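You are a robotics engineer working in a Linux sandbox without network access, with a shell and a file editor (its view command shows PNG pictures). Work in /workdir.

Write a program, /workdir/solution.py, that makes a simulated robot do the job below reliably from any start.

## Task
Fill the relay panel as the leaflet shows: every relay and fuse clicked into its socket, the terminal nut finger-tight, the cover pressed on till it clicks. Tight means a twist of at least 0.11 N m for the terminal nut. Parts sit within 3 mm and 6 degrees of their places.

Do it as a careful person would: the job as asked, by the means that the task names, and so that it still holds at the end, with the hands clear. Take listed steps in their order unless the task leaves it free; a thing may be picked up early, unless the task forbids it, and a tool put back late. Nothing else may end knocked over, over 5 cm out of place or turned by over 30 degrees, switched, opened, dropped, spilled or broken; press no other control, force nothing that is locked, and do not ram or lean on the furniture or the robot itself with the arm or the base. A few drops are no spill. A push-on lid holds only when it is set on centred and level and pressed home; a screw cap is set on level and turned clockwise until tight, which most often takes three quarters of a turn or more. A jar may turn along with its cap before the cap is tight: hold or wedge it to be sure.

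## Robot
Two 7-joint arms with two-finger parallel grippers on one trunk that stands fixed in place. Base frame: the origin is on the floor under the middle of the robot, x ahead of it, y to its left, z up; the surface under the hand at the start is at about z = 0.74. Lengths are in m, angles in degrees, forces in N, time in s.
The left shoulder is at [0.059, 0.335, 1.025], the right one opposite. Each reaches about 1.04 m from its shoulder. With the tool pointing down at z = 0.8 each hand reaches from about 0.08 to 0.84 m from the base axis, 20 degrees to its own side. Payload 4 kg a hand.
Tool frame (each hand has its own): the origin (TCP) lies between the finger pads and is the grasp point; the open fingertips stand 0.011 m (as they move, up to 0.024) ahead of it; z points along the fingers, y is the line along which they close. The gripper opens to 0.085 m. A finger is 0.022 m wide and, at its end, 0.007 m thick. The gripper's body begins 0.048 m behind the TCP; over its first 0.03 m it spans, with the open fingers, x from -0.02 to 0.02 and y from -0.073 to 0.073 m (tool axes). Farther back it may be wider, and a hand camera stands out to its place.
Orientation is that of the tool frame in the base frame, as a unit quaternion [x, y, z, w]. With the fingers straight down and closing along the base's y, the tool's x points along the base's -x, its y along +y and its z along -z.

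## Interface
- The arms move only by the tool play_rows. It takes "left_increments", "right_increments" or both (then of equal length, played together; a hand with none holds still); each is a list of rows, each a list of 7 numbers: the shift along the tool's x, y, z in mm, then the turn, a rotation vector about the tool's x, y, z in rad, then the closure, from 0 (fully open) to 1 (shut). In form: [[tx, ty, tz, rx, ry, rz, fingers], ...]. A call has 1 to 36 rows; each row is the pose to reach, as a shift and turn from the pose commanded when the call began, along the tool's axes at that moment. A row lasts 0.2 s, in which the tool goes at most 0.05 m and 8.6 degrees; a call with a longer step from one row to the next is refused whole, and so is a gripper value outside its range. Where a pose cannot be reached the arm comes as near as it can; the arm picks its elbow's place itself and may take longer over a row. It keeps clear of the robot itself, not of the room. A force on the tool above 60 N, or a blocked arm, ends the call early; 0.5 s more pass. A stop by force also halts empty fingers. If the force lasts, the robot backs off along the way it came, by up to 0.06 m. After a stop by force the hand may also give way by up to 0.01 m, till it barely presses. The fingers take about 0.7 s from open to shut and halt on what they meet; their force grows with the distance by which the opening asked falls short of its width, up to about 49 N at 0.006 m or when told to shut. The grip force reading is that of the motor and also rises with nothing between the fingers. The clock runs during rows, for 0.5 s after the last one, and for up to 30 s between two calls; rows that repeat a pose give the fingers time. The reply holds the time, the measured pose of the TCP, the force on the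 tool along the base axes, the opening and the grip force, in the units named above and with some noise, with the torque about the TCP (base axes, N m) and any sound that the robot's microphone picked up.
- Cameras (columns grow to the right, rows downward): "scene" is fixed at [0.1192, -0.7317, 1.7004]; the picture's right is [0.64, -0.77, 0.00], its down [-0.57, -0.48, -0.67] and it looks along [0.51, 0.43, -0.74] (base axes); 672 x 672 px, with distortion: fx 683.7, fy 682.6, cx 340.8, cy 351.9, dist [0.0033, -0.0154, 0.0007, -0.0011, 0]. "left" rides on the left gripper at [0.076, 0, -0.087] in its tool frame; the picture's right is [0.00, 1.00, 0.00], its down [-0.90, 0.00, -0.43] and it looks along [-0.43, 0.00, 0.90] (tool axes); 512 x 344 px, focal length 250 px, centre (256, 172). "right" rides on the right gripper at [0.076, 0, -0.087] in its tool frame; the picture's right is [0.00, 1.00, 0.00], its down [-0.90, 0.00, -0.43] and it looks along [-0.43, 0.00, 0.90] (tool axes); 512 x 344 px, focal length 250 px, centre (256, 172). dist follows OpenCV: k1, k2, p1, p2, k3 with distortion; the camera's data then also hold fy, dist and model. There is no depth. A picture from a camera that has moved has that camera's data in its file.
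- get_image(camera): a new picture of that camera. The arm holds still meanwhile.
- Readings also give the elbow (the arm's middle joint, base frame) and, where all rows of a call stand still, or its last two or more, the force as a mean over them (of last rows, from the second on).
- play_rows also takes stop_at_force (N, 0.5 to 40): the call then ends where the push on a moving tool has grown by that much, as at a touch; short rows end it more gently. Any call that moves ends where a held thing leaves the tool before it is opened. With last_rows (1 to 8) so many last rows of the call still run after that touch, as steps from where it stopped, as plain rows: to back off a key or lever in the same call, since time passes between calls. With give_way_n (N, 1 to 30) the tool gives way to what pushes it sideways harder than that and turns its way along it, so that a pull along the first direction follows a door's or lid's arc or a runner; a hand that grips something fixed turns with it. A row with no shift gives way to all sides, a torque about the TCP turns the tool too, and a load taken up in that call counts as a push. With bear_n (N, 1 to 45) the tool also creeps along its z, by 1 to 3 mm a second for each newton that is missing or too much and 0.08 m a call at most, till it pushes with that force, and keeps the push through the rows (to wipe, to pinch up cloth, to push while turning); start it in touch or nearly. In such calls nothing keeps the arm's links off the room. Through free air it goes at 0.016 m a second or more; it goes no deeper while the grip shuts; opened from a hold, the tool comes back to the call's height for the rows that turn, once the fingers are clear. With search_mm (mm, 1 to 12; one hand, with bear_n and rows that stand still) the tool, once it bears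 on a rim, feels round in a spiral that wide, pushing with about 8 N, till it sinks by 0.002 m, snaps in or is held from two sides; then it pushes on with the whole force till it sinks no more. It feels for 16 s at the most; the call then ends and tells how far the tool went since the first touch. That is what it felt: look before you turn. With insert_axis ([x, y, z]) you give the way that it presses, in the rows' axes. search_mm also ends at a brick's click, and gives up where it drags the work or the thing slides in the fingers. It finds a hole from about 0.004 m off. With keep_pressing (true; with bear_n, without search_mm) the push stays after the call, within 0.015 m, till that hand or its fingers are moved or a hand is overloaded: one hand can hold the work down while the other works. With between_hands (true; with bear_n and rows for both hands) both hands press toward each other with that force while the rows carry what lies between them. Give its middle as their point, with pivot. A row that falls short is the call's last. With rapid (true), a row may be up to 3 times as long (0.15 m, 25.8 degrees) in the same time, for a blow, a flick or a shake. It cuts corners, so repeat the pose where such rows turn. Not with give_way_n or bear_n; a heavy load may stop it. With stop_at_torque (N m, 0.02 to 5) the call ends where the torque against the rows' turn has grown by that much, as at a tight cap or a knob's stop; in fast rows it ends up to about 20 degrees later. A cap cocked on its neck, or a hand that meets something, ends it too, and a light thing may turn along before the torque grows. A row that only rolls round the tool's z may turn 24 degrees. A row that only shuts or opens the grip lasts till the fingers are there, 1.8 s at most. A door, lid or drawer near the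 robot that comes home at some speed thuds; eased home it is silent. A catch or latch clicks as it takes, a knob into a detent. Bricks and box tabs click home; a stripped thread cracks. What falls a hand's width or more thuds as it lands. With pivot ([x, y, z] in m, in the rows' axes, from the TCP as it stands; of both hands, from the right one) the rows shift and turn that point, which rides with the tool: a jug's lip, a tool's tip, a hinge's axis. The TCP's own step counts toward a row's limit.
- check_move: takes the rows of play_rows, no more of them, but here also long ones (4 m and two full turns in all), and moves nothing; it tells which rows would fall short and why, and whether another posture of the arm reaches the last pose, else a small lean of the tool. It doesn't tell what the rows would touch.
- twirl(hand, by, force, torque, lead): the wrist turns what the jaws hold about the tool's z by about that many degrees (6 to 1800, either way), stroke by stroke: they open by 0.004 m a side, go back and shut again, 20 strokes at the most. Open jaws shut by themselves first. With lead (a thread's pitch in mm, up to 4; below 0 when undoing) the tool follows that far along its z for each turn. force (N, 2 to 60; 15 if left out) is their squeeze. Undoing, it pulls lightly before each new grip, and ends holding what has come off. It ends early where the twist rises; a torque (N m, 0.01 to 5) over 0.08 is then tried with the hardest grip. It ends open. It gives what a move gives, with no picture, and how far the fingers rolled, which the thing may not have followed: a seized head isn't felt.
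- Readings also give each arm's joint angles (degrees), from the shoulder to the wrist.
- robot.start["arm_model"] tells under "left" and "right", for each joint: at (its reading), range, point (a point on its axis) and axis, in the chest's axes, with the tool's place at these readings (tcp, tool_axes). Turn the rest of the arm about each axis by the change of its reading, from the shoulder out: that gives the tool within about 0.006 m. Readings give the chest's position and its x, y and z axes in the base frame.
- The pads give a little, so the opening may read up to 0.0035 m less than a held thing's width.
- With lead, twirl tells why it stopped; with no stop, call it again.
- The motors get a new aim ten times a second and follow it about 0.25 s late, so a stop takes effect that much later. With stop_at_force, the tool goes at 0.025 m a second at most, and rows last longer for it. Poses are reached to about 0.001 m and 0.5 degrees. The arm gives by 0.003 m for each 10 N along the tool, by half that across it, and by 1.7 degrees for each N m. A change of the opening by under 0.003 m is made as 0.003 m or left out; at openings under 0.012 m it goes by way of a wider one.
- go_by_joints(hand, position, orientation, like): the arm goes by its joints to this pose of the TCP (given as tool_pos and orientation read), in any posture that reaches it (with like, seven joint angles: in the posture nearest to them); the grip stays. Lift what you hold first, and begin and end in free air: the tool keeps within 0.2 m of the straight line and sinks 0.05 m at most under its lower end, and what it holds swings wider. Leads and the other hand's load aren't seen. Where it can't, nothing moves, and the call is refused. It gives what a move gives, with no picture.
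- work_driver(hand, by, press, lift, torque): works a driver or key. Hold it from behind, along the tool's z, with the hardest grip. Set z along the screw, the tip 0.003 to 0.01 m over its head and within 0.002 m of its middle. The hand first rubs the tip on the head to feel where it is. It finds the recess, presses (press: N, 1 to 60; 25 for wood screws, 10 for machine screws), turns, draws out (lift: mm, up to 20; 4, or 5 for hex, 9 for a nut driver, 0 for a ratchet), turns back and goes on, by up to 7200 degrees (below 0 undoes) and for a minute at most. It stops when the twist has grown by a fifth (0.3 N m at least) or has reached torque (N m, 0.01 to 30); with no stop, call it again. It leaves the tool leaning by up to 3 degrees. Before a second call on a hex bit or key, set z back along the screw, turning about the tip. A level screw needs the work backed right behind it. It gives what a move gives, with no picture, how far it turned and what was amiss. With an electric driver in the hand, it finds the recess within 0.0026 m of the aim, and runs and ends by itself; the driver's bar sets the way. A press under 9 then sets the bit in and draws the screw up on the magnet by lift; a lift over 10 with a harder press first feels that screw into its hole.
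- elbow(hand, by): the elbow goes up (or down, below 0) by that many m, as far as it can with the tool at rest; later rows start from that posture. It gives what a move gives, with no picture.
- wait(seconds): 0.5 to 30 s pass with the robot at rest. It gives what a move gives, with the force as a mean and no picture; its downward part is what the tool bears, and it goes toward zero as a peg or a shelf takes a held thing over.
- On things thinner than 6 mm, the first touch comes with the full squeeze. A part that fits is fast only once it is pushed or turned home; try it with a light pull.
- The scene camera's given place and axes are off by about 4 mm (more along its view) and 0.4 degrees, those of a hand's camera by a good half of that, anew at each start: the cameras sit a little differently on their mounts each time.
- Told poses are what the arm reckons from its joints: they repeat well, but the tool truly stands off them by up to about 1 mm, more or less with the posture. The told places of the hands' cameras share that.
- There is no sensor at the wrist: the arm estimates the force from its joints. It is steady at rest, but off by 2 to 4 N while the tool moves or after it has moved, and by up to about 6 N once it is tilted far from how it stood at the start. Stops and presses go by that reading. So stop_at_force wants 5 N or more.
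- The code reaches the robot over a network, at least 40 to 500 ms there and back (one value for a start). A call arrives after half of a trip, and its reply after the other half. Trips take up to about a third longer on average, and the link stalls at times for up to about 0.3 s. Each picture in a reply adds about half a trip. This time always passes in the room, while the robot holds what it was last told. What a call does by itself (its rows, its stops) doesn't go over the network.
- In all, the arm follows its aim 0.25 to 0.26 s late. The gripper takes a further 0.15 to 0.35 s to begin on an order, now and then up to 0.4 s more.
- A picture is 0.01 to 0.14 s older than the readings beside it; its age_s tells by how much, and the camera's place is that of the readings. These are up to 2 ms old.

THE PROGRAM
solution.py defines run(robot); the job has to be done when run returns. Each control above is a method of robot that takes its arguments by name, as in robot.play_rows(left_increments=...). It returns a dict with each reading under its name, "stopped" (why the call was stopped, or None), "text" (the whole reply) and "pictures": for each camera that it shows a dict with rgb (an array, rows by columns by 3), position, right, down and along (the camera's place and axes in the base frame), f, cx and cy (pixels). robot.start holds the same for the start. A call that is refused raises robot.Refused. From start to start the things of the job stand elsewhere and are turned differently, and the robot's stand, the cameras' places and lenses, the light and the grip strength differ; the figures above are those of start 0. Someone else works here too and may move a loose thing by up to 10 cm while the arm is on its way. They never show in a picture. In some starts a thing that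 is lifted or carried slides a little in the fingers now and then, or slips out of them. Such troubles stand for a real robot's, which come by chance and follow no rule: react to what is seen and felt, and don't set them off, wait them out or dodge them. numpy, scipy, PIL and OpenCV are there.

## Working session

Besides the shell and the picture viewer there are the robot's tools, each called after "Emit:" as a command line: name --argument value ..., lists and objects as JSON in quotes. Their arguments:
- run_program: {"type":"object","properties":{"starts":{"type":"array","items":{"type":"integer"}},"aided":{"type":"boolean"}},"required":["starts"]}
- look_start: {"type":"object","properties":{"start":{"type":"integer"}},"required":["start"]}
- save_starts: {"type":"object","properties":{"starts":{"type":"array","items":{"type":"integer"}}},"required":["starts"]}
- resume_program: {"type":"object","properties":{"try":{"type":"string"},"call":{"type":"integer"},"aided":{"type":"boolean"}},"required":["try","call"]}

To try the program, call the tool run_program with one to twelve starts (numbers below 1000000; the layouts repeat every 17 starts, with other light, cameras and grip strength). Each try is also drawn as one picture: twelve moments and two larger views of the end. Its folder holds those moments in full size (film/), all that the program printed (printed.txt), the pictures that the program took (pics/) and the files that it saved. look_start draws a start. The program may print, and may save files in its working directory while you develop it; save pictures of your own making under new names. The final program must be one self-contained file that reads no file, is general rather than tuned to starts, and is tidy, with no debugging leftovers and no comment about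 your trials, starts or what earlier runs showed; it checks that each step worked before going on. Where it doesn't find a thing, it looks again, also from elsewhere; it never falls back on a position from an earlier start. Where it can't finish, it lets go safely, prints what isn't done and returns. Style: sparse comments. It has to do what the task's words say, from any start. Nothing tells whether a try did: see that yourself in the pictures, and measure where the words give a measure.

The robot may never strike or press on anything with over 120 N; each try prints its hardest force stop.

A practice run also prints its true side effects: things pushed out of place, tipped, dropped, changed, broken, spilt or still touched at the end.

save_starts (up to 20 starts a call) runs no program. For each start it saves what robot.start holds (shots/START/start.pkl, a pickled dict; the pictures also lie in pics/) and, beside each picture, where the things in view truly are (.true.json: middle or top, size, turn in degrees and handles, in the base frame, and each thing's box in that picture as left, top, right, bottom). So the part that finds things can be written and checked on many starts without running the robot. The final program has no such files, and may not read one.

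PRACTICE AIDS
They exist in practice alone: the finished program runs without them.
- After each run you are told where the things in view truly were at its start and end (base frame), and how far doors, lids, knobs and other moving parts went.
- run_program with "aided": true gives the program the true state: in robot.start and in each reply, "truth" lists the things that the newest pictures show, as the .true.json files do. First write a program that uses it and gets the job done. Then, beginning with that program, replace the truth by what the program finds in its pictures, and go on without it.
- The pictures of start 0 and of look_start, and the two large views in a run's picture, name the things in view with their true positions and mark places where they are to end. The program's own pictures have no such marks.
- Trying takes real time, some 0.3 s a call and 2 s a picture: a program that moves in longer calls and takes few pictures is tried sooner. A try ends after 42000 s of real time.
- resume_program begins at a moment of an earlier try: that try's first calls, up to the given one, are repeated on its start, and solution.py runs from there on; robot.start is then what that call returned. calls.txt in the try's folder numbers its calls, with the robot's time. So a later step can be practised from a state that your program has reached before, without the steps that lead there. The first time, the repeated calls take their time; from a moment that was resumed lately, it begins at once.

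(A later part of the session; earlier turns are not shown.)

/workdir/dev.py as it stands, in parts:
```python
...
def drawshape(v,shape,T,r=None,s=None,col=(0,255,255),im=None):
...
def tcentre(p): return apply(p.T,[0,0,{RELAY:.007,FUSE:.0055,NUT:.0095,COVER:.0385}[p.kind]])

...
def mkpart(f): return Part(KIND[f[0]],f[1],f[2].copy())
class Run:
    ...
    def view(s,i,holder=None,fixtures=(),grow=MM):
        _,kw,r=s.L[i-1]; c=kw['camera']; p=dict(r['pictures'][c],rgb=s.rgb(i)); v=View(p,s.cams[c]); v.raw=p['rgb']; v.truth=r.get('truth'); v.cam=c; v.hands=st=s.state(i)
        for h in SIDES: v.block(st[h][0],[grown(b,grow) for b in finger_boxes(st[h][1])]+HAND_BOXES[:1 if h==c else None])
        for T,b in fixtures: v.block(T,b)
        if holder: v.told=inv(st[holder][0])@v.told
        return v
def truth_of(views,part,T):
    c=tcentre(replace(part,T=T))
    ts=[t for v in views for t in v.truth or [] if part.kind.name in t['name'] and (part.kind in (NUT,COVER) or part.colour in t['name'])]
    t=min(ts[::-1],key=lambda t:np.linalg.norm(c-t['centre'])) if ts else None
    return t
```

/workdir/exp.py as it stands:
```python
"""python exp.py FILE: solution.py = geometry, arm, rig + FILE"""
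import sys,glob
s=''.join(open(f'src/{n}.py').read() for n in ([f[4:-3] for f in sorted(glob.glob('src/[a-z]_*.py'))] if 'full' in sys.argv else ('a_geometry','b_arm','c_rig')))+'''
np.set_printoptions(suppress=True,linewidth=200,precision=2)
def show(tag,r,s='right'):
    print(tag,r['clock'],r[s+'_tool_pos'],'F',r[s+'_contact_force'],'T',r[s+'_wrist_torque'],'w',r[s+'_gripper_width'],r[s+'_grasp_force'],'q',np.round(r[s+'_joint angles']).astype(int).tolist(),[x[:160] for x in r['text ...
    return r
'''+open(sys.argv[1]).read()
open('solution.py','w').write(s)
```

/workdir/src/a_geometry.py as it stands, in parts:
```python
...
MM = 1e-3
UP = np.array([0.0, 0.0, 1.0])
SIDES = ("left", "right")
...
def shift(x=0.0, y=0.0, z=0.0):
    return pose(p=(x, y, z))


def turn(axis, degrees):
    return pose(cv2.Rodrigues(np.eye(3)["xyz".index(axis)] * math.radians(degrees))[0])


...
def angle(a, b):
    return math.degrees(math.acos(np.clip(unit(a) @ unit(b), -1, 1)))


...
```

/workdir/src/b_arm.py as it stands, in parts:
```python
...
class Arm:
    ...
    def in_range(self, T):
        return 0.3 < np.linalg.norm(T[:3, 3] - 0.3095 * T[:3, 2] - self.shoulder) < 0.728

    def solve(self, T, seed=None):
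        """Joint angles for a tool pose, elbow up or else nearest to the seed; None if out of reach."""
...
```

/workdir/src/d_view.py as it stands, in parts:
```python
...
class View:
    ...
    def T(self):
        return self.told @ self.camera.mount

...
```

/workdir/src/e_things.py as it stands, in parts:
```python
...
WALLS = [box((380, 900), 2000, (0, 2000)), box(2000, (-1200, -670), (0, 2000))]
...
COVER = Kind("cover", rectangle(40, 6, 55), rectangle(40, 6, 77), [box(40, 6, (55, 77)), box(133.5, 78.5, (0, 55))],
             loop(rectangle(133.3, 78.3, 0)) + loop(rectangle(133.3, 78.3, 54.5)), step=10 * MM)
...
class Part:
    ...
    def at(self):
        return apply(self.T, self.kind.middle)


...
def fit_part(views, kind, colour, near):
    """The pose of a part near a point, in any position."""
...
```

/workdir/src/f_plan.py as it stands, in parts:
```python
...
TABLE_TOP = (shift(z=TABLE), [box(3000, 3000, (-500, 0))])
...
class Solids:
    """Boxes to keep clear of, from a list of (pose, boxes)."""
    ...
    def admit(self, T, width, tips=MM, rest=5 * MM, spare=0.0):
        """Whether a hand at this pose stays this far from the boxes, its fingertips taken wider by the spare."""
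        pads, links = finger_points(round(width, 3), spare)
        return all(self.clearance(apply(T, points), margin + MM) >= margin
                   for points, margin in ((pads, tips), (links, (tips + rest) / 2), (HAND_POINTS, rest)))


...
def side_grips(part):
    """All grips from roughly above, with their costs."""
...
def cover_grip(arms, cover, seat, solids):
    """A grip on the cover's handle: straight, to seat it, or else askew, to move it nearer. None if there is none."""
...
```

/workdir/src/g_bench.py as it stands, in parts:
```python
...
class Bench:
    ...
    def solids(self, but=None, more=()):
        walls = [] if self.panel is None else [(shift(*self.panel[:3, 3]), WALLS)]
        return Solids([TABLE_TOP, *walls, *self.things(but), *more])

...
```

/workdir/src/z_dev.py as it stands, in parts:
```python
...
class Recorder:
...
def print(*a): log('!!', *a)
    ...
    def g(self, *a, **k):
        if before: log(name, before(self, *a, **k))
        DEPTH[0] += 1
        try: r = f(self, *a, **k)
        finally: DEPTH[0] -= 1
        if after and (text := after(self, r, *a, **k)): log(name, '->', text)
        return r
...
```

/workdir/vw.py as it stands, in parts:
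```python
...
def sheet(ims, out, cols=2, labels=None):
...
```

Emit:
run_program --starts '[2]' --aided true

```text
start 2: the program ran to its end; ended at 722 s after 230 calls; force stops 0; side effects: none; picture: runs/011_start2/film.png
truly, at the start (base frame, m): grey panel relay middle [0.375, 0.297, 0.754], turned -74.0 degrees; black panel relay middle [0.507, 0.121, 0.757], turned 178.0 degrees; purple panel relay middle [0.807, 0.237, 0.754], turned -14.0 degrees; black panel relay middle [0.389, 0.037, 0.754], turned 143.0 degrees; grey panel relay middle [0.476, 0.027, 0.754], turned -117.0 degrees; green thirty amp fuse middle [0.705, 0.242, 0.751], turned 38.0 degrees; blue sixty amp fuse middle [0.766, 0.175, 0.744], turned 119.0 degrees; yellow twenty amp fuse middle [0.438, 0.279, 0.744], turned -41.0 degrees; red fifty amp fuse middle [0.403, -0.123, 0.744], turned 36.0 degrees; orange forty amp fuse middle [0.472, -0.11, 0.744], turned 53.0 degrees; red fifty amp fuse middle [0.421, 0.373, 0.744], turned 97.0 degrees; yellow twenty amp fuse middle [0.605, 0.354, 0.744], turned 4.0 degrees; orange forty amp fuse middle [0.759, 0.084, 0.744], turned -120.0 degrees; green thirty amp fuse middle [0.37, 0.142, 0.744], turned 56.0 degrees; blue sixty amp fuse middle [0.763, -0.06, 0.744], turned 53.0 degrees; terminal nut middle [0.451, -0.423, 0.749], turned 17.0 degrees
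truly, at the end (base frame, m): grey panel relay middle [0.375, 0.297, 0.754], turned -74.0 degrees; black panel relay middle [0.507, 0.121, 0.757], turned 178.0 degrees; purple panel relay middle [0.807, 0.237, 0.754], turned -14.0 degrees; black panel relay middle [0.389, 0.037, 0.754], turned 143.0 degrees; grey panel relay middle [0.476, 0.027, 0.754], turned -117.0 degrees; green thirty amp fuse middle [0.705, 0.242, 0.751], turned 38.0 degrees; blue sixty amp fuse middle [0.766, 0.175, 0.744], turned 119.0 degrees; yellow twenty amp fuse middle [0.438, 0.279, 0.744], turned -41.0 degrees; red fifty amp fuse middle [0.403, -0.123, 0.744], turned 36.0 degrees; orange forty amp fuse middle [0.472, -0.11, 0.744], turned 53.0 degrees; red fifty amp fuse middle [0.421, 0.373, 0.744], turned 97.0 degrees; yellow twenty amp fuse middle [0.605, 0.354, 0.744], turned 4.0 degrees; orange forty amp fuse middle [0.759, 0.084, 0.744], turned -120.0 degrees; green thirty amp fuse middle [0.37, 0.142, 0.744], turned 56.0 degrees; blue sixty amp fuse middle [0.763, -0.06, 0.744], turned 53.0 degrees; terminal nut middle [0.592, -0.222, 0.794], turned 46.0 degrees
seated 0 clock 722 real 670 cpu 20
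```

```bash
cd /workdir; grep -E '^(0|1|2|3|10|20|4[3-9]|5[0-5]|6.) ' runs/011_start2/printed.txt | cut -c1-330 | sed 's/ F \[[^]]*\] T \[[^]]*\]//'; grep '\[(' runs/011_start2/log.txt | cut -c13-80 | tr '\n' ' '
```

```text
  [([0.592, -0.222, 0.801], 0.0)]   [([0.592, -0.222, 0.8], 0.0)]   [([0.592, -0.222, 0.798], 0.0)]   [([0.592, -0.222, 0.797], 0.0)]   [([0.592, -0.222, 0.796], 0.0)]   [([0.592, -0.222, 0.795], 0.0)]   [([0.592, -0.222, 0.794], 135.0)]   [([0.592, -0.222, 0.794], 90.0)]   [([0.592, -0.222, 0.794], 52.0)]   [([0.592, -0.222, 0.794], 45.0)]   [([0.592, -0.222, 0.794], 46.0)]   [([0.592, -0.222, 0.794], 45.0)]   [([0.592, -0.222, 0.794], 45.0)]   [([0.592, -0.222, 0.794], 45.0)]   [([0.592, -0.222, 0.794], 45.0)]   [([0.592, -0.222, 0.794], 45.0)]   [([0.592, -0.222, 0.794], 46.0)]   [([0.592, -0.222, 0.794], 45.0)]   [([0.592, -0.222, 0.794], 45.0)]   [([0.592, -0.222, 0.794], 45.0)]   [([0.592, -0.222, 0.794], 46.0)]   [([0.592, -0.222, 0.794], 46.0)]   [([0.592, -0.222, 0.794], 46.0)] 
```

```bash
cd /workdir; head -c 600 runs/011_start2/printed.txt; echo; grep -E '^ *[0-9]+ +[0-9.]+ +!! (0|1|2|3|10|20|4[4-9]|5[0-3]|61) ' runs/011_start2/log.txt | cut -c16-420 | sed 's/ F \[[^]]*\] T \[[^]]*\]//'
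```

```text
seated 0 clock 722 real 670 cpu 20

! 0 [ 0.2 -0.2  0.2] [ 0.  -0.  45.2] 165.6 [0.5922, -0.2214, 0.8235] w 0.0316 0.0 q [10, 44, -2, 83, 2, 52, -125] ['fingers rolled: 45.0', 'strokes: 1']
! 1 [-0.2  0.2  1. ] [-0.  -0.1 45. ] 174.2 [0.5916, -0.2212, 0.8227] w 0.0316 0.0 q [6, 45, -9, 83, 8, 52, -130] ['fingers rolled: 45.0', 'strokes: 1']
! 2 [ 0.3 -0.3 -0.1] [-0.1  0.  45. ] 181.9 [0.5923, -0.2215, 0.8238] w 0.0316 0.0 q [2, 46, -16, 83, 14, 54, -134] ['fingers rolled: 45.0', 'strokes: 1']
! 3 [ 0.1 -0.7  1. ] [ 0.2  0.  45. ] 189.4 [0.5926, -0.2211, 0.8227] w 0.0316 0.0 q [1, 46, -19, 83, 17, 54, -137] ['fingers rolled: 45.0', 'strokes: 1']
! 10 [-0.3  0.4  1.8] [-0.  -0.1 45.2] 243.1 [0.5914, -0.2212, 0.8219] w 0.0316 0.0 q [-6, 49, -32, 83, 28, 56, -145] ['fingers rolled: 45.0', 'strokes: 1']
! 20 [ 0.3 -0.1  3.3] [ 0.1  0.1 44.8] 319.2 [0.5921, -0.2215, 0.8204] w 0.0316 0.0 q [-7, 50, -35, 82, 31, 57, -147] ['fingers rolled: 45.0', 'strokes: 1']
! 44 [ 0.1 -0.6  6.6] [ 0. -0. 45.] 504.6 [0.5925, -0.2212, 0.8171] w 0.0312 0.1 q [-7, 50, -34, 83, 31, 57, -147] ['fingers rolled: 45.0', 'strokes: 1']
! 45 [ 0.1 -0.6  7. ] [-0.1  0.2 44.9] 512.4 [0.5925, -0.2211, 0.8167] w 0.0316 0.0 q [-7, 50, -34, 82, 31, 57, -147] ['fingers rolled: 45.0', 'strokes: 1']
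! 46 [ 0.1 -0.6  7.7] [ 0.2 -0.3 45.3] 520.1 [0.5925, -0.2211, 0.816] w 0.0316 0.1 q [-7, 50, -34, 83, 31, 56, -147] ['fingers rolled: 45.0', 'strokes: 1']
! 47 [-0.4 -0.4  6.7] [-0.6  0.1  9.5] 535.0 [0.5921, -0.2208, 0.817] w 0.0316 0.0 q [-17, 60, -58, 82, 53, 69, -125] ['fingers rolled: 28.0', 'strokes: 2', 'stopped: the twist at the wrist rose to the torque asked for']
! 48 [0.  0.2 7.7] [-0.   0.2  4. ] 548.4 [0.5917, -0.2214, 0.816] w 0.0319 0.0 q [-18, 62, -62, 82, 56, 70, -122] ['fingers rolled: 1.0', 'strokes: 2', 'stopped: the twist at the wrist rose to the torque asked for']
! 49 [ 0.4 -0.2  7.5] [-0.1  0.1  0.7] 561.8 [0.5922, -0.2216, 0.8162] w 0.0316 0.1 q [-18, 62, -63, 82, 57, 71, -119] ['fingers rolled: 1.0', 'strokes: 2', 'stopped: the twist at the wrist rose to the torque asked for']
! 50 [-1.1 -0.   8. ] [ 0.  -0.   1.5] 574.9 [0.5915, -0.2203, 0.8157] w 0.0316 0.1 q [-18, 62, -62, 82, 56, 70, -120] ['fingers rolled: 1.0', 'strokes: 2', 'stopped: the twist at the wrist rose to the torque asked for']
! 51 [ 1.4 -0.1  8.1] [-0.2 -0.   1.6] 588.0 [0.5925, -0.2226, 0.8156] w 0.0316 0.1 q [-18, 62, -62, 82, 56, 70, -119] ['fingers rolled: 2.0', 'strokes: 2', 'stopped: the twist at the wrist rose to the torque asked for']
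! 52 [-0.2  0.   8. ] [ 0.  -0.   1.2] 601.1 [0.5918, -0.2211, 0.8157] w 0.0316 0.0 q [-18, 61, -61, 82, 55, 69, -119] ['fingers rolled: 1.0', 'strokes: 2', 'stopped: the twist at the wrist rose to the torque asked for']
! 53 [-0.1  0.   8.1] [-0.1 -0.1  1.4] 614.2 [0.5918, -0.2212, 0.8156] w 0.0316 0.1 q [-18, 61, -60, 82, 54, 69, -118] ['fingers rolled: 2.0', 'strokes: 2', 'stopped: the twist at the wrist rose to the torque asked for']
! 61 [ 1.  -0.3  7.9] [ 0.  -0.   1.2] 720.6 [0.5925, -0.2221, 0.8158] w 0.0316 0.0 q [-15, 57, -53, 82, 48, 65, -115] ['fingers rolled: 1.0', 'strokes: 2', 'stopped: the twist at the wrist rose to the torque asked for']
```

```bash
cd /workdir; grep twirl runs/011_start2/calls.txt | sed -n 48,49p; cat > e1.py <<'EOF'
def run(robot):
    for t in (.2,.2,.25,.3,.4):
        r=show(t,robot.twirl(hand='right',by=20,force=15,torque=t,lead=1.25))
        print([(x['centre'],x['yaw']) for x in robot.get_image(camera='right')['truth'] if 'nut' in x['name']])
EOF
python exp.py e1.py; grep -h 'feel -> short\|press ->' runs/009_start*/log.txt | awk '/feel/{f=$6;t=$2} /press/{if(f!="")printf "%s/%.0fs ",f,$2-t; f=""}'; echo; grep -h 'moved=' runs/009_start*/log.txt | sed 's/.*moved=//' | sort -n | awk '{printf "%.1f ",$1}'
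```

```text
186 535.0 s twirl
189 548.4 s twirl
9.6/8s 10.6/7s 7.6/9s 9.4/11s 9.7/11s 9.8/4s 6.6/8s 11.4/4s 6.9/17s 11.7/4s 10.3/4s 8.0/17s 9.3/4s 7.7/17s 11.3/4s 8.3/7s 7.6/8s 7.1/9s 7.7/6s 6.6/5s 9.1/4s 8.0/4s 8.7/6s 8.7/10s 6.2/4s 9.1/9s 9.0/8s 5.7/9s 8.5/9s 9.1/10s 8.7/9s 8.7/17s 8.8/10s 9.1/3s 8.6/4s 8.6/3s 8.0/5s 7.0/15s 5.1/15s 9.0/4s 9.6/9s 8.3/4s 6.4/17s 2.7/17s 3.8/4s 7.8/10s 9.2/10s 8.2/5s 9.5/4s 9.8/11s 5.5/9s 8.9/11s 9.0/4s 7.1/12s 9.8/11s 6.9/15s 5.9/11s 6.5/10s 5.4/12s 12.8/5s 8.3/18s 9.1/10s 9.7/9s 9.5/9s 9.3/9s 8.8/5s 7.0/10s 7.9/11s 8.0/8s 7.0/7s 9.2/5s 5.3/10s 8.3/9s 9.0/10s 9.6/10s 9.7/10s 8.5/10s 9.7/4s 8.2/4s 8.5/9s 6.9/4s 8.8/5s 8.5/9s 8.0/4s 9.6/9s 7.7/4s 8.2/3s 9.2/7s 
0.3 0.5 0.7 0.8 0.8 0.9 1.0 1.0 1.0 1.0 1.1 1.1 1.1 1.2 1.2 1.2 1.2 1.2 1.3 1.3 1.3 1.3 1.4 1.4 1.4 1.4 1.5 1.5 1.6 1.6 1.6 1.6 1.7 1.7 1.7 1.7 1.7 1.7 1.7 1.7 1.8 1.8 1.8 1.8 1.8 1.8 1.9 1.9 1.9 1.9 2.0 2.0 2.1 2.1 2.1 2.1 2.2 2.2 2.2 2.3 2.3 2.3 2.3 2.4 2.4 2.4 2.4 2.4 2.4 2.4 2.5 2.7 2.7 2.8 2.9 3.0 3.2 3.2 3.3 3.3 3.4 3.5 3.5 3.5 3.9 3.9 3.9 4.0 4.3 4.4 4.5 4.5 5.6 6.3 
```

Emit:
resume_program --try "011_start2" --call 189 --aided true

```text
start 2: the program ran to its end; ended at 608 s after 10 calls; force stops 0; side effects: none; picture: runs/012_start2/film.png
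truly, at the start (base frame, m): grey panel relay middle [0.375, 0.297, 0.754], turned -74.0 degrees; black panel relay middle [0.507, 0.121, 0.757], turned 178.0 degrees; purple panel relay middle [0.807, 0.237, 0.754], turned -14.0 degrees; black panel relay middle [0.389, 0.037, 0.754], turned 143.0 degrees; grey panel relay middle [0.476, 0.027, 0.754], turned -117.0 degrees; green thirty amp fuse middle [0.705, 0.242, 0.751], turned 38.0 degrees; blue sixty amp fuse middle [0.766, 0.175, 0.744], turned 119.0 degrees; yellow twenty amp fuse middle [0.438, 0.279, 0.744], turned -41.0 degrees; red fifty amp fuse middle [0.403, -0.123, 0.744], turned 36.0 degrees; orange forty amp fuse middle [0.472, -0.11, 0.744], turned 53.0 degrees; red fifty amp fuse middle [0.421, 0.373, 0.744], turned 97.0 degrees; yellow twenty amp fuse middle [0.605, 0.354, 0.744], turned 4.0 degrees; orange forty amp fuse middle [0.759, 0.084, 0.744], turned -120.0 degrees; green thirty amp fuse middle [0.37, 0.142, 0.744], turned 56.0 degrees; blue sixty amp fuse middle [0.763, -0.06, 0.744], turned 53.0 degrees; terminal nut middle [0.451, -0.423, 0.749], turned 17.0 degrees
truly, at the end (base frame, m): grey panel relay middle [0.375, 0.297, 0.754], turned -74.0 degrees; black panel relay middle [0.507, 0.121, 0.757], turned 178.0 degrees; purple panel relay middle [0.807, 0.237, 0.754], turned -14.0 degrees; black panel relay middle [0.389, 0.037, 0.754], turned 143.0 degrees; grey panel relay middle [0.476, 0.027, 0.754], turned -117.0 degrees; green thirty amp fuse middle [0.705, 0.242, 0.751], turned 38.0 degrees; blue sixty amp fuse middle [0.766, 0.175, 0.744], turned 119.0 degrees; yellow twenty amp fuse middle [0.438, 0.279, 0.744], turned -41.0 degrees; red fifty amp fuse middle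 [0.403, -0.123, 0.744], turned 36.0 degrees; orange forty amp fuse middle [0.472, -0.11, 0.744], turned 53.0 degrees; red fifty amp fuse middle [0.421, 0.373, 0.744], turned 97.0 degrees; yellow twenty amp fuse middle [0.605, 0.354, 0.744], turned 4.0 degrees; orange forty amp fuse middle [0.759, 0.084, 0.744], turned -120.0 degrees; green thirty amp fuse middle [0.37, 0.142, 0.744], turned 56.0 degrees; blue sixty amp fuse middle [0.763, -0.06, 0.744], turned 53.0 degrees; terminal nut middle [0.592, -0.222, 0.794], turned 45.0 degrees
0.2 560.2 [0.5918, -0.221, 0.8157] F [-0.2, 0.0, 0.0] T [-0.05, 0.04, -0.15] w 0.0316 0.2 q [-18, 62, -61, 82, 55, 70, -120] ['fingers rolled: 0.0', 'strokes: 2', 'stopped: the twist at the wrist rose to the torque asked for']
[([0.592, -0.222, 0.794], 45.0)]
0.2 571.7 [0.5918, -0.2209, 0.8156] F [0.2, 0.1, -0.3] T [-0.07, 0.04, -0.06] w 0.0316 0.0 q [-18, 61, -60, 82, 54, 69, -120] ['fingers rolled: 1.0', 'strokes: 2', 'stopped: the twist at the wrist rose to the torque asked for']
[([0.592, -0.222, 0.794], 45.0)]
0.25 583.8 [0.5918, -0.2209, 0.8155] F [-0.2, -0.9, -0.2] T [-0.21, -0.05, -0.28] w 0.0316 0.1 q [-17, 61, -59, 82, 53, 69, -118] ['fingers rolled: 0.0', 'strokes: 2', 'stopped: the twist at the wrist rose to the torque asked for']
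[([0.592, -0.222, 0.794], 45.0)]
0.3 595.3 [0.592, -0.2205, 0.8157] F [0.1, -0.2, 0.1] T [-0.16, -0.01, -0.22] w 0.0316 0.2 q [-17, 60, -58, 82, 52, 68, -118] ['fingers rolled: 0.0', 'strokes: 2', 'stopped: the twist at the wrist rose to the torque asked for']
[([0.592, -0.222, 0.794], 45.0)]
0.4 607.2 [0.592, -0.2202, 0.8158] F [0.3, -1.2, 0.5] T [-0.09, 0.04, -0.14] w 0.0316 0.1 q [-17, 59, -57, 82, 50, 67, -118] ['fingers rolled: 1.0', 'strokes: 2', 'stopped: the twist at the wrist rose to the torque asked for']
[([0.592, -0.222, 0.794], 45.0)]
```

```bash
cd /workdir
cat >> dev.py <<'EOF'
def mkbench(R,c,key='after'):
    b=Bench(); b.panel=R.panel; b.fixtures=lambda but=None:list(c['fixtures']); b.loose=[mkpart(f) for f in c[key]]; return b
def case_before(R,i,tag='update'): return [c for c in R.cases if c['tag']==tag and c['views'][-1]<=i][-1]
def arms_of(R): return [Arm(R.start,s) for s in SIDES]
EOF
cat > t.py <<'EOF'
from dev import *
ims=[];lab=[]
for s,i,xy in ((1,580,(.729,.15)),(2,53,(.375,.297)),(4,564,(.875,.057)),(4,650,(.727,-.218)),(4,676,(.726,-.27)),(1,60,(.721,.063))):
    R=Run(f'009_start{s}'); c=case_before(R,i); b=mkbench(R,c); p=min(b.loose,key=lambda p:np.linalg.norm(p.at[:2]-xy))
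    V=[R.view(k) for k in c['views']]; t=truth_of(V,p,p.T)
    print(s,i,p.name,p.at,'z',p.T[:3,2],'x',p.T[:3,0],t and (t['centre'],t['yaw'],t['tilt']),[(o.name,o.at.round(3)) for o in b.loose if o is not p and np.linalg.norm(o.at-p.at)<.08])
    for v in (V[0],V[-1]): ims.append(drawshape(v,p.kind.whole,p.T,.06,250)[:250,:250]); lab.append(f'{s} {i}')
sheet(ims,'v/a.png',4,lab)
EOF
OMP_NUM_THREADS=1 python t.py;  awk '$1>=628 && $1<=676' runs/009_start4/log.txt | cut -c1-150 | head -14
```

```text
1 580 blue fuse [0.733 0.146 0.745] z [ 0.623 -0.777  0.089] x [0.78  0.626 0.008] ([0.729, 0.15, 0.744], 39.0, 87) [('yellow fuse', array([0.735, 0.206, 0.744]))]
2 53 yellow fuse [0.434 0.275 0.744] z [-0.651 -0.758  0.036] x [ 0.759 -0.649  0.058] ([0.438, 0.279, 0.744], -41.0, 87) []
4 564 blue fuse [0.871 0.053 0.744] z [-0.648 -0.761  0.038] x [-0.761  0.649  0.005] ([0.875, 0.057, 0.744], -40.0, 87) []
4 650 red fuse [ 0.727 -0.221  0.75 ] z [ 0.069  0.745 -0.663] x [ 0.995 -0.097 -0.005] ([0.727, -0.228, 0.744], 175.0, 87) []
4 676 red fuse [ 0.727 -0.264  0.744] z [0.17  0.985 0.04 ] x [-0.985  0.171 -0.014] ([0.726, -0.27, 0.744], 170.0, 87) []
1 60 grey relay [0.727 0.067 0.757] z [-0.99   0.074  0.117] x [0.096 0.976 0.198] ([0.721, 0.063, 0.756], -97.0, 97) []
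 628 1408.2      . play_rows  heard: snap
 628 1408.2   press -> off [-0.6 -0.3 -0.4] F[ 1.6 -0.6 -3.7]
 631 1412.6 fit ==== red fuse
 631 1412.6  plan -> red fuse at [ 0.727 -0.218  0.744] q0.67 l0.22 tilt88 err [-0.1  0.2 -0.2] t87 right move c8.0 w33 o49 lean2
 631 1412.6  pick red fuse
 638 1424.8   plan -> red fuse at [ 0.727 -0.218  0.744] q0.68 l0.23 tilt90 err [-0.   0.3 -0.1] t87 right move c7.9 w33 o49 lean1
 650 1442.5  !! the fingers did not get the red fuse (opening 22 mm); trying again
 650 1442.5  plan -> red fuse at [ 0.727 -0.225  0.753] q0.44 l0.20 tilt132 err [0.  3.  9.4] t87 right move c11.1 w9 o25 lean24
 650 1442.5  pick red fuse
 663 1461.6   plan -> red fuse at [ 0.727 -0.227  0.744] q0.60 l0.24 tilt90 err [-0.1  0.9  0.1] t87 right move c9.9 w33 o49 lean4
 668 1473.4      . play_rows stopped in row 1 (right hand): the held thing left the tool; the commanded pose is now the measured one
 676 1482.6  !! the fingers did not get the red fuse (opening 0 mm); trying again
 676 1482.6  plan -> red fuse at [ 0.726 -0.27   0.744] q0.69 l0.25 tilt88 err [-0.2  0.4 -0.2] t87 None
 676 1482.6  !! the red fuse cannot be gripped; trying again
```

View /workdir/v/a.png

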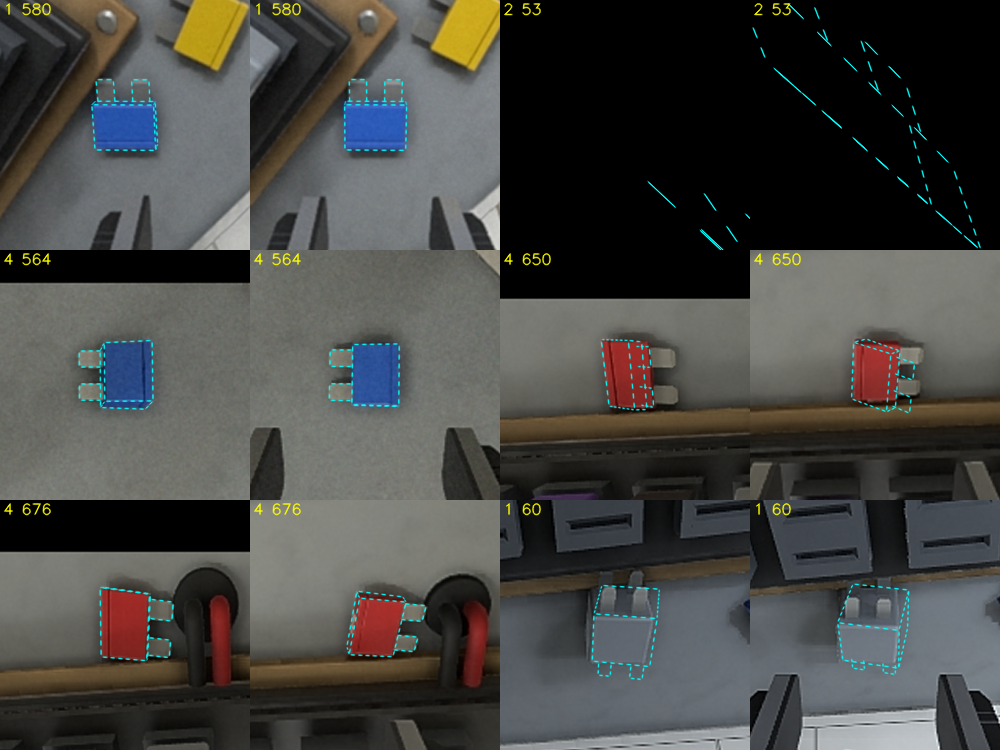

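```bash
cd /workdir; sed -n 3,10p runs/009_start2/log.txt | cut -c1-150; awk '$1>=555 && $1<=564' runs/009_start4/log.txt | cut -c1-150 | head -6; cat > t.py <<'EOF'
from dev import *
R=Run('009_start2'); c=case_before(R,53); b=mkbench(R,c); print([(p.name,p.at.round(3),round(p.quality,2)) for p in map(mkpart,c['before']) if p.colour=='grey'],[(p.name,p.at.round(3),round(p.quality,2)) for p in b.loose if p.colour=='grey'])
p=min(b.loose,key=lambda p:np.linalg.norm(p.at-c['around'])); ims=[drawshape(R.view(k),p.kind.whole,p.T,.08,300)[:300,:300] for k in c['views']]
R=Run('009_start4'); c=case_before(R,564); b=mkbench(R,c); p=min(b.loose,key=lambda p:np.linalg.norm(p.at[:2]-(.875,.057)))
S=b.solids(p); arms=arms_of(R); print(c['fixtures'][2][0][:3,3],c['fixtures'][2][0][:3,0])
G=side_grips(p)
for arm in arms:
    r=[g for g in G if arm.in_range(p.T@g.F)]; a=[g for g in r if S.admit(p.T@g.F,g.width,1.2*MM)]; print(arm.side,len(G),len(r),len(a),[(round(angle((p.T@g.F)[:3,2],-UP)),round(g.width*1e3),arm.solve(p.T@g.F) is not None) for g in a[:5]])
R=Run('009_start0')
for i in (801,892):
    V=[R.view(k) for k in range(i-6,i+1) if R.L[k-1][0]=='get_image']; c=case_before(R,i); t=[t for t in V[-1].truth if 'cover' in t['name']][0]
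    n=fit_part(V,COVER,'black',np.array(t['centre'])+[0,0,.028]); print(t,tcentre(n),n.T[:3,:3],n.quality)
    b=mkbench(R,c); b.loose=[]; print(cover_grip(arms_of(R),n,R.panel@shift(z=.022)@turn('z',90),Solids([TABLE_TOP,(shift(*R.panel[:3,3]),WALLS),(n.T,COVER.boxes)])))
    ims.append(drawshape(V[-1],COVER.whole,n.T)[:344,100:400])
sheet(ims,'v/a.png',5)
EOF
OMP_NUM_THREADS=1 python t.py | cut -c1-400
```

```text
  46   92.2 fit ==== grey relay
  46   92.2  plan -> grey relay at [0.476 0.027 0.754] q0.31 l0.09 tilt91 err [-0.2 -0.2  0.3] t90 right pass c2.3 w28 o44 lean2
  46   92.2  plan -> grey relay at [ 0.661 -0.005  0.787] q0.14 l0.04 tilt12 err [184.6 -32.5  33.3] t90 left seat c0.7 w28 o44 lean12
  46   92.2  pick grey relay
  53  112.5   plan -> grey relay at [ 0.667 -0.008  0.771] q0.22 l0.04 tilt26 err [191.  -34.6  17.2] t90 None
  53  112.5  !! there is no room to grip the grey relay; trying again
  53  112.5  plan -> grey relay at [0.476 0.027 0.754] q0.31 l0.09 tilt91 err [-0.2 -0.2  0.3] t90 right pass c0.8 w28 o44 lean2
  53  112.5  plan -> grey relay at [ 0.667 -0.008  0.771] q0.22 l0.04 tilt26 err [191.  -34.6  17.2] t90 None
 556 1246.9 fit ==== blue fuse
 556 1246.9  plan -> blue fuse at [0.874 0.056 0.745] q0.67 l0.28 tilt89 err [262.2 343.4 -43.1] t0 left move c10.5 w33 o49 lean28
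 556 1246.9  pick blue fuse
 564 1263.4   plan -> blue fuse at [0.874 0.057 0.744] q0.67 l0.21 tilt88 err [-0.7  0.2  0. ] t87 None
 564 1263.4  !! there is no room to grip the blue fuse; trying again
 564 1263.4  plan -> blue fuse at [0.874 0.057 0.744] q0.67 l0.21 tilt88 err [-0.7  0.2  0. ] t87 None
[('grey relay', array([0.479, 0.032, 0.754]), 0.0), ('grey relay', array([ 0.66 , -0.005,  0.793]), 0.0)] [('grey relay', array([0.479, 0.032, 0.754]), 0.0), ('grey relay', array([ 0.666, -0.005,  0.777]), 0.0)]
[ 0.796 -0.242  0.74 ] [ 0.868  0.058 -0.492]
left 964 136 0 []
right 964 92 0 []Traceback (most recent call last):
  File "/workdir/t.py", line 11, in <module>
    V=[R.view(k) for k in range(i-6,i+1) if R.L[k-1][0]=='get_image']; c=case_before(R,i); t=[t for t in V[-1].truth if 'cover' in t['name']][0]
                                                                                             ~~~~~~~~~~~~~~~~~~~~~~~~~~~~~~~~~~~~~~~~~~~~~~~~^^^
IndexError: list index out of range
```

```bash
cd /workdir; cat > t.py <<'EOF'
from dev import *
ims=[]
for s,i,xy in ((0,801,(.63,-.576)),(0,892,(.63,-.576)),(3,841,(.656,-.569))):
    R=Run(f'009_start{s}')
    V=[R.view(k) for k in range(i-6,i+1) if R.L[k-1][0]=='get_image']; c=case_before(R,i)
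    n=fit_part(V,COVER,'black',np.array([*xy,.806])); print(tcentre(n),n.T[:3,0],n.T[:3,2],n.quality)
    b=mkbench(R,c); S=Solids([TABLE_TOP,(shift(*R.panel[:3,3]),WALLS),(n.T,COVER.boxes)])
    for k,(T,bx) in enumerate(c['fixtures']):
        if len(bx)==2 and bx[1][1,0]>.1: print('old',T[:3,3],T[:3,0])
    g=cover_grip(arms_of(R),n,R.panel@shift(z=.022)@turn('z',90),S); print(g and (g.purpose,g.F[:3,2]))
    ims.append(drawshape(V[-1],COVER.whole,n.T))
    ims.append(drawshape(V[0],COVER.whole,n.T))
sheet(ims,'v/a.png',2)
EOF
OMP_NUM_THREADS=1 python t.py | cut -c1-400
```

```text
[ 0.631 -0.576  0.778] [0.235 0.972 0.004] [-0.005 -0.003  1.   ] 0.6350712381064725
old [ 0.63  -0.576  0.74 ] [0.248 0.969 0.   ]
('seat', array([-0.,  0., -1.]))
[ 0.631 -0.576  0.779] [0.23  0.973 0.004] [ 0.001 -0.005  1.   ] 0.5891998446217586
old [ 0.63  -0.576  0.74 ] [0.248 0.969 0.   ]
('seat', array([-0.,  0., -1.]))
[ 0.658 -0.568  0.832] [-0.965  0.262  0.01 ] [-0.023 -0.046 -0.999] 0.5557781240314906
old [ 0.657 -0.568  0.74 ] [-0.963  0.271  0.   ]
None
```

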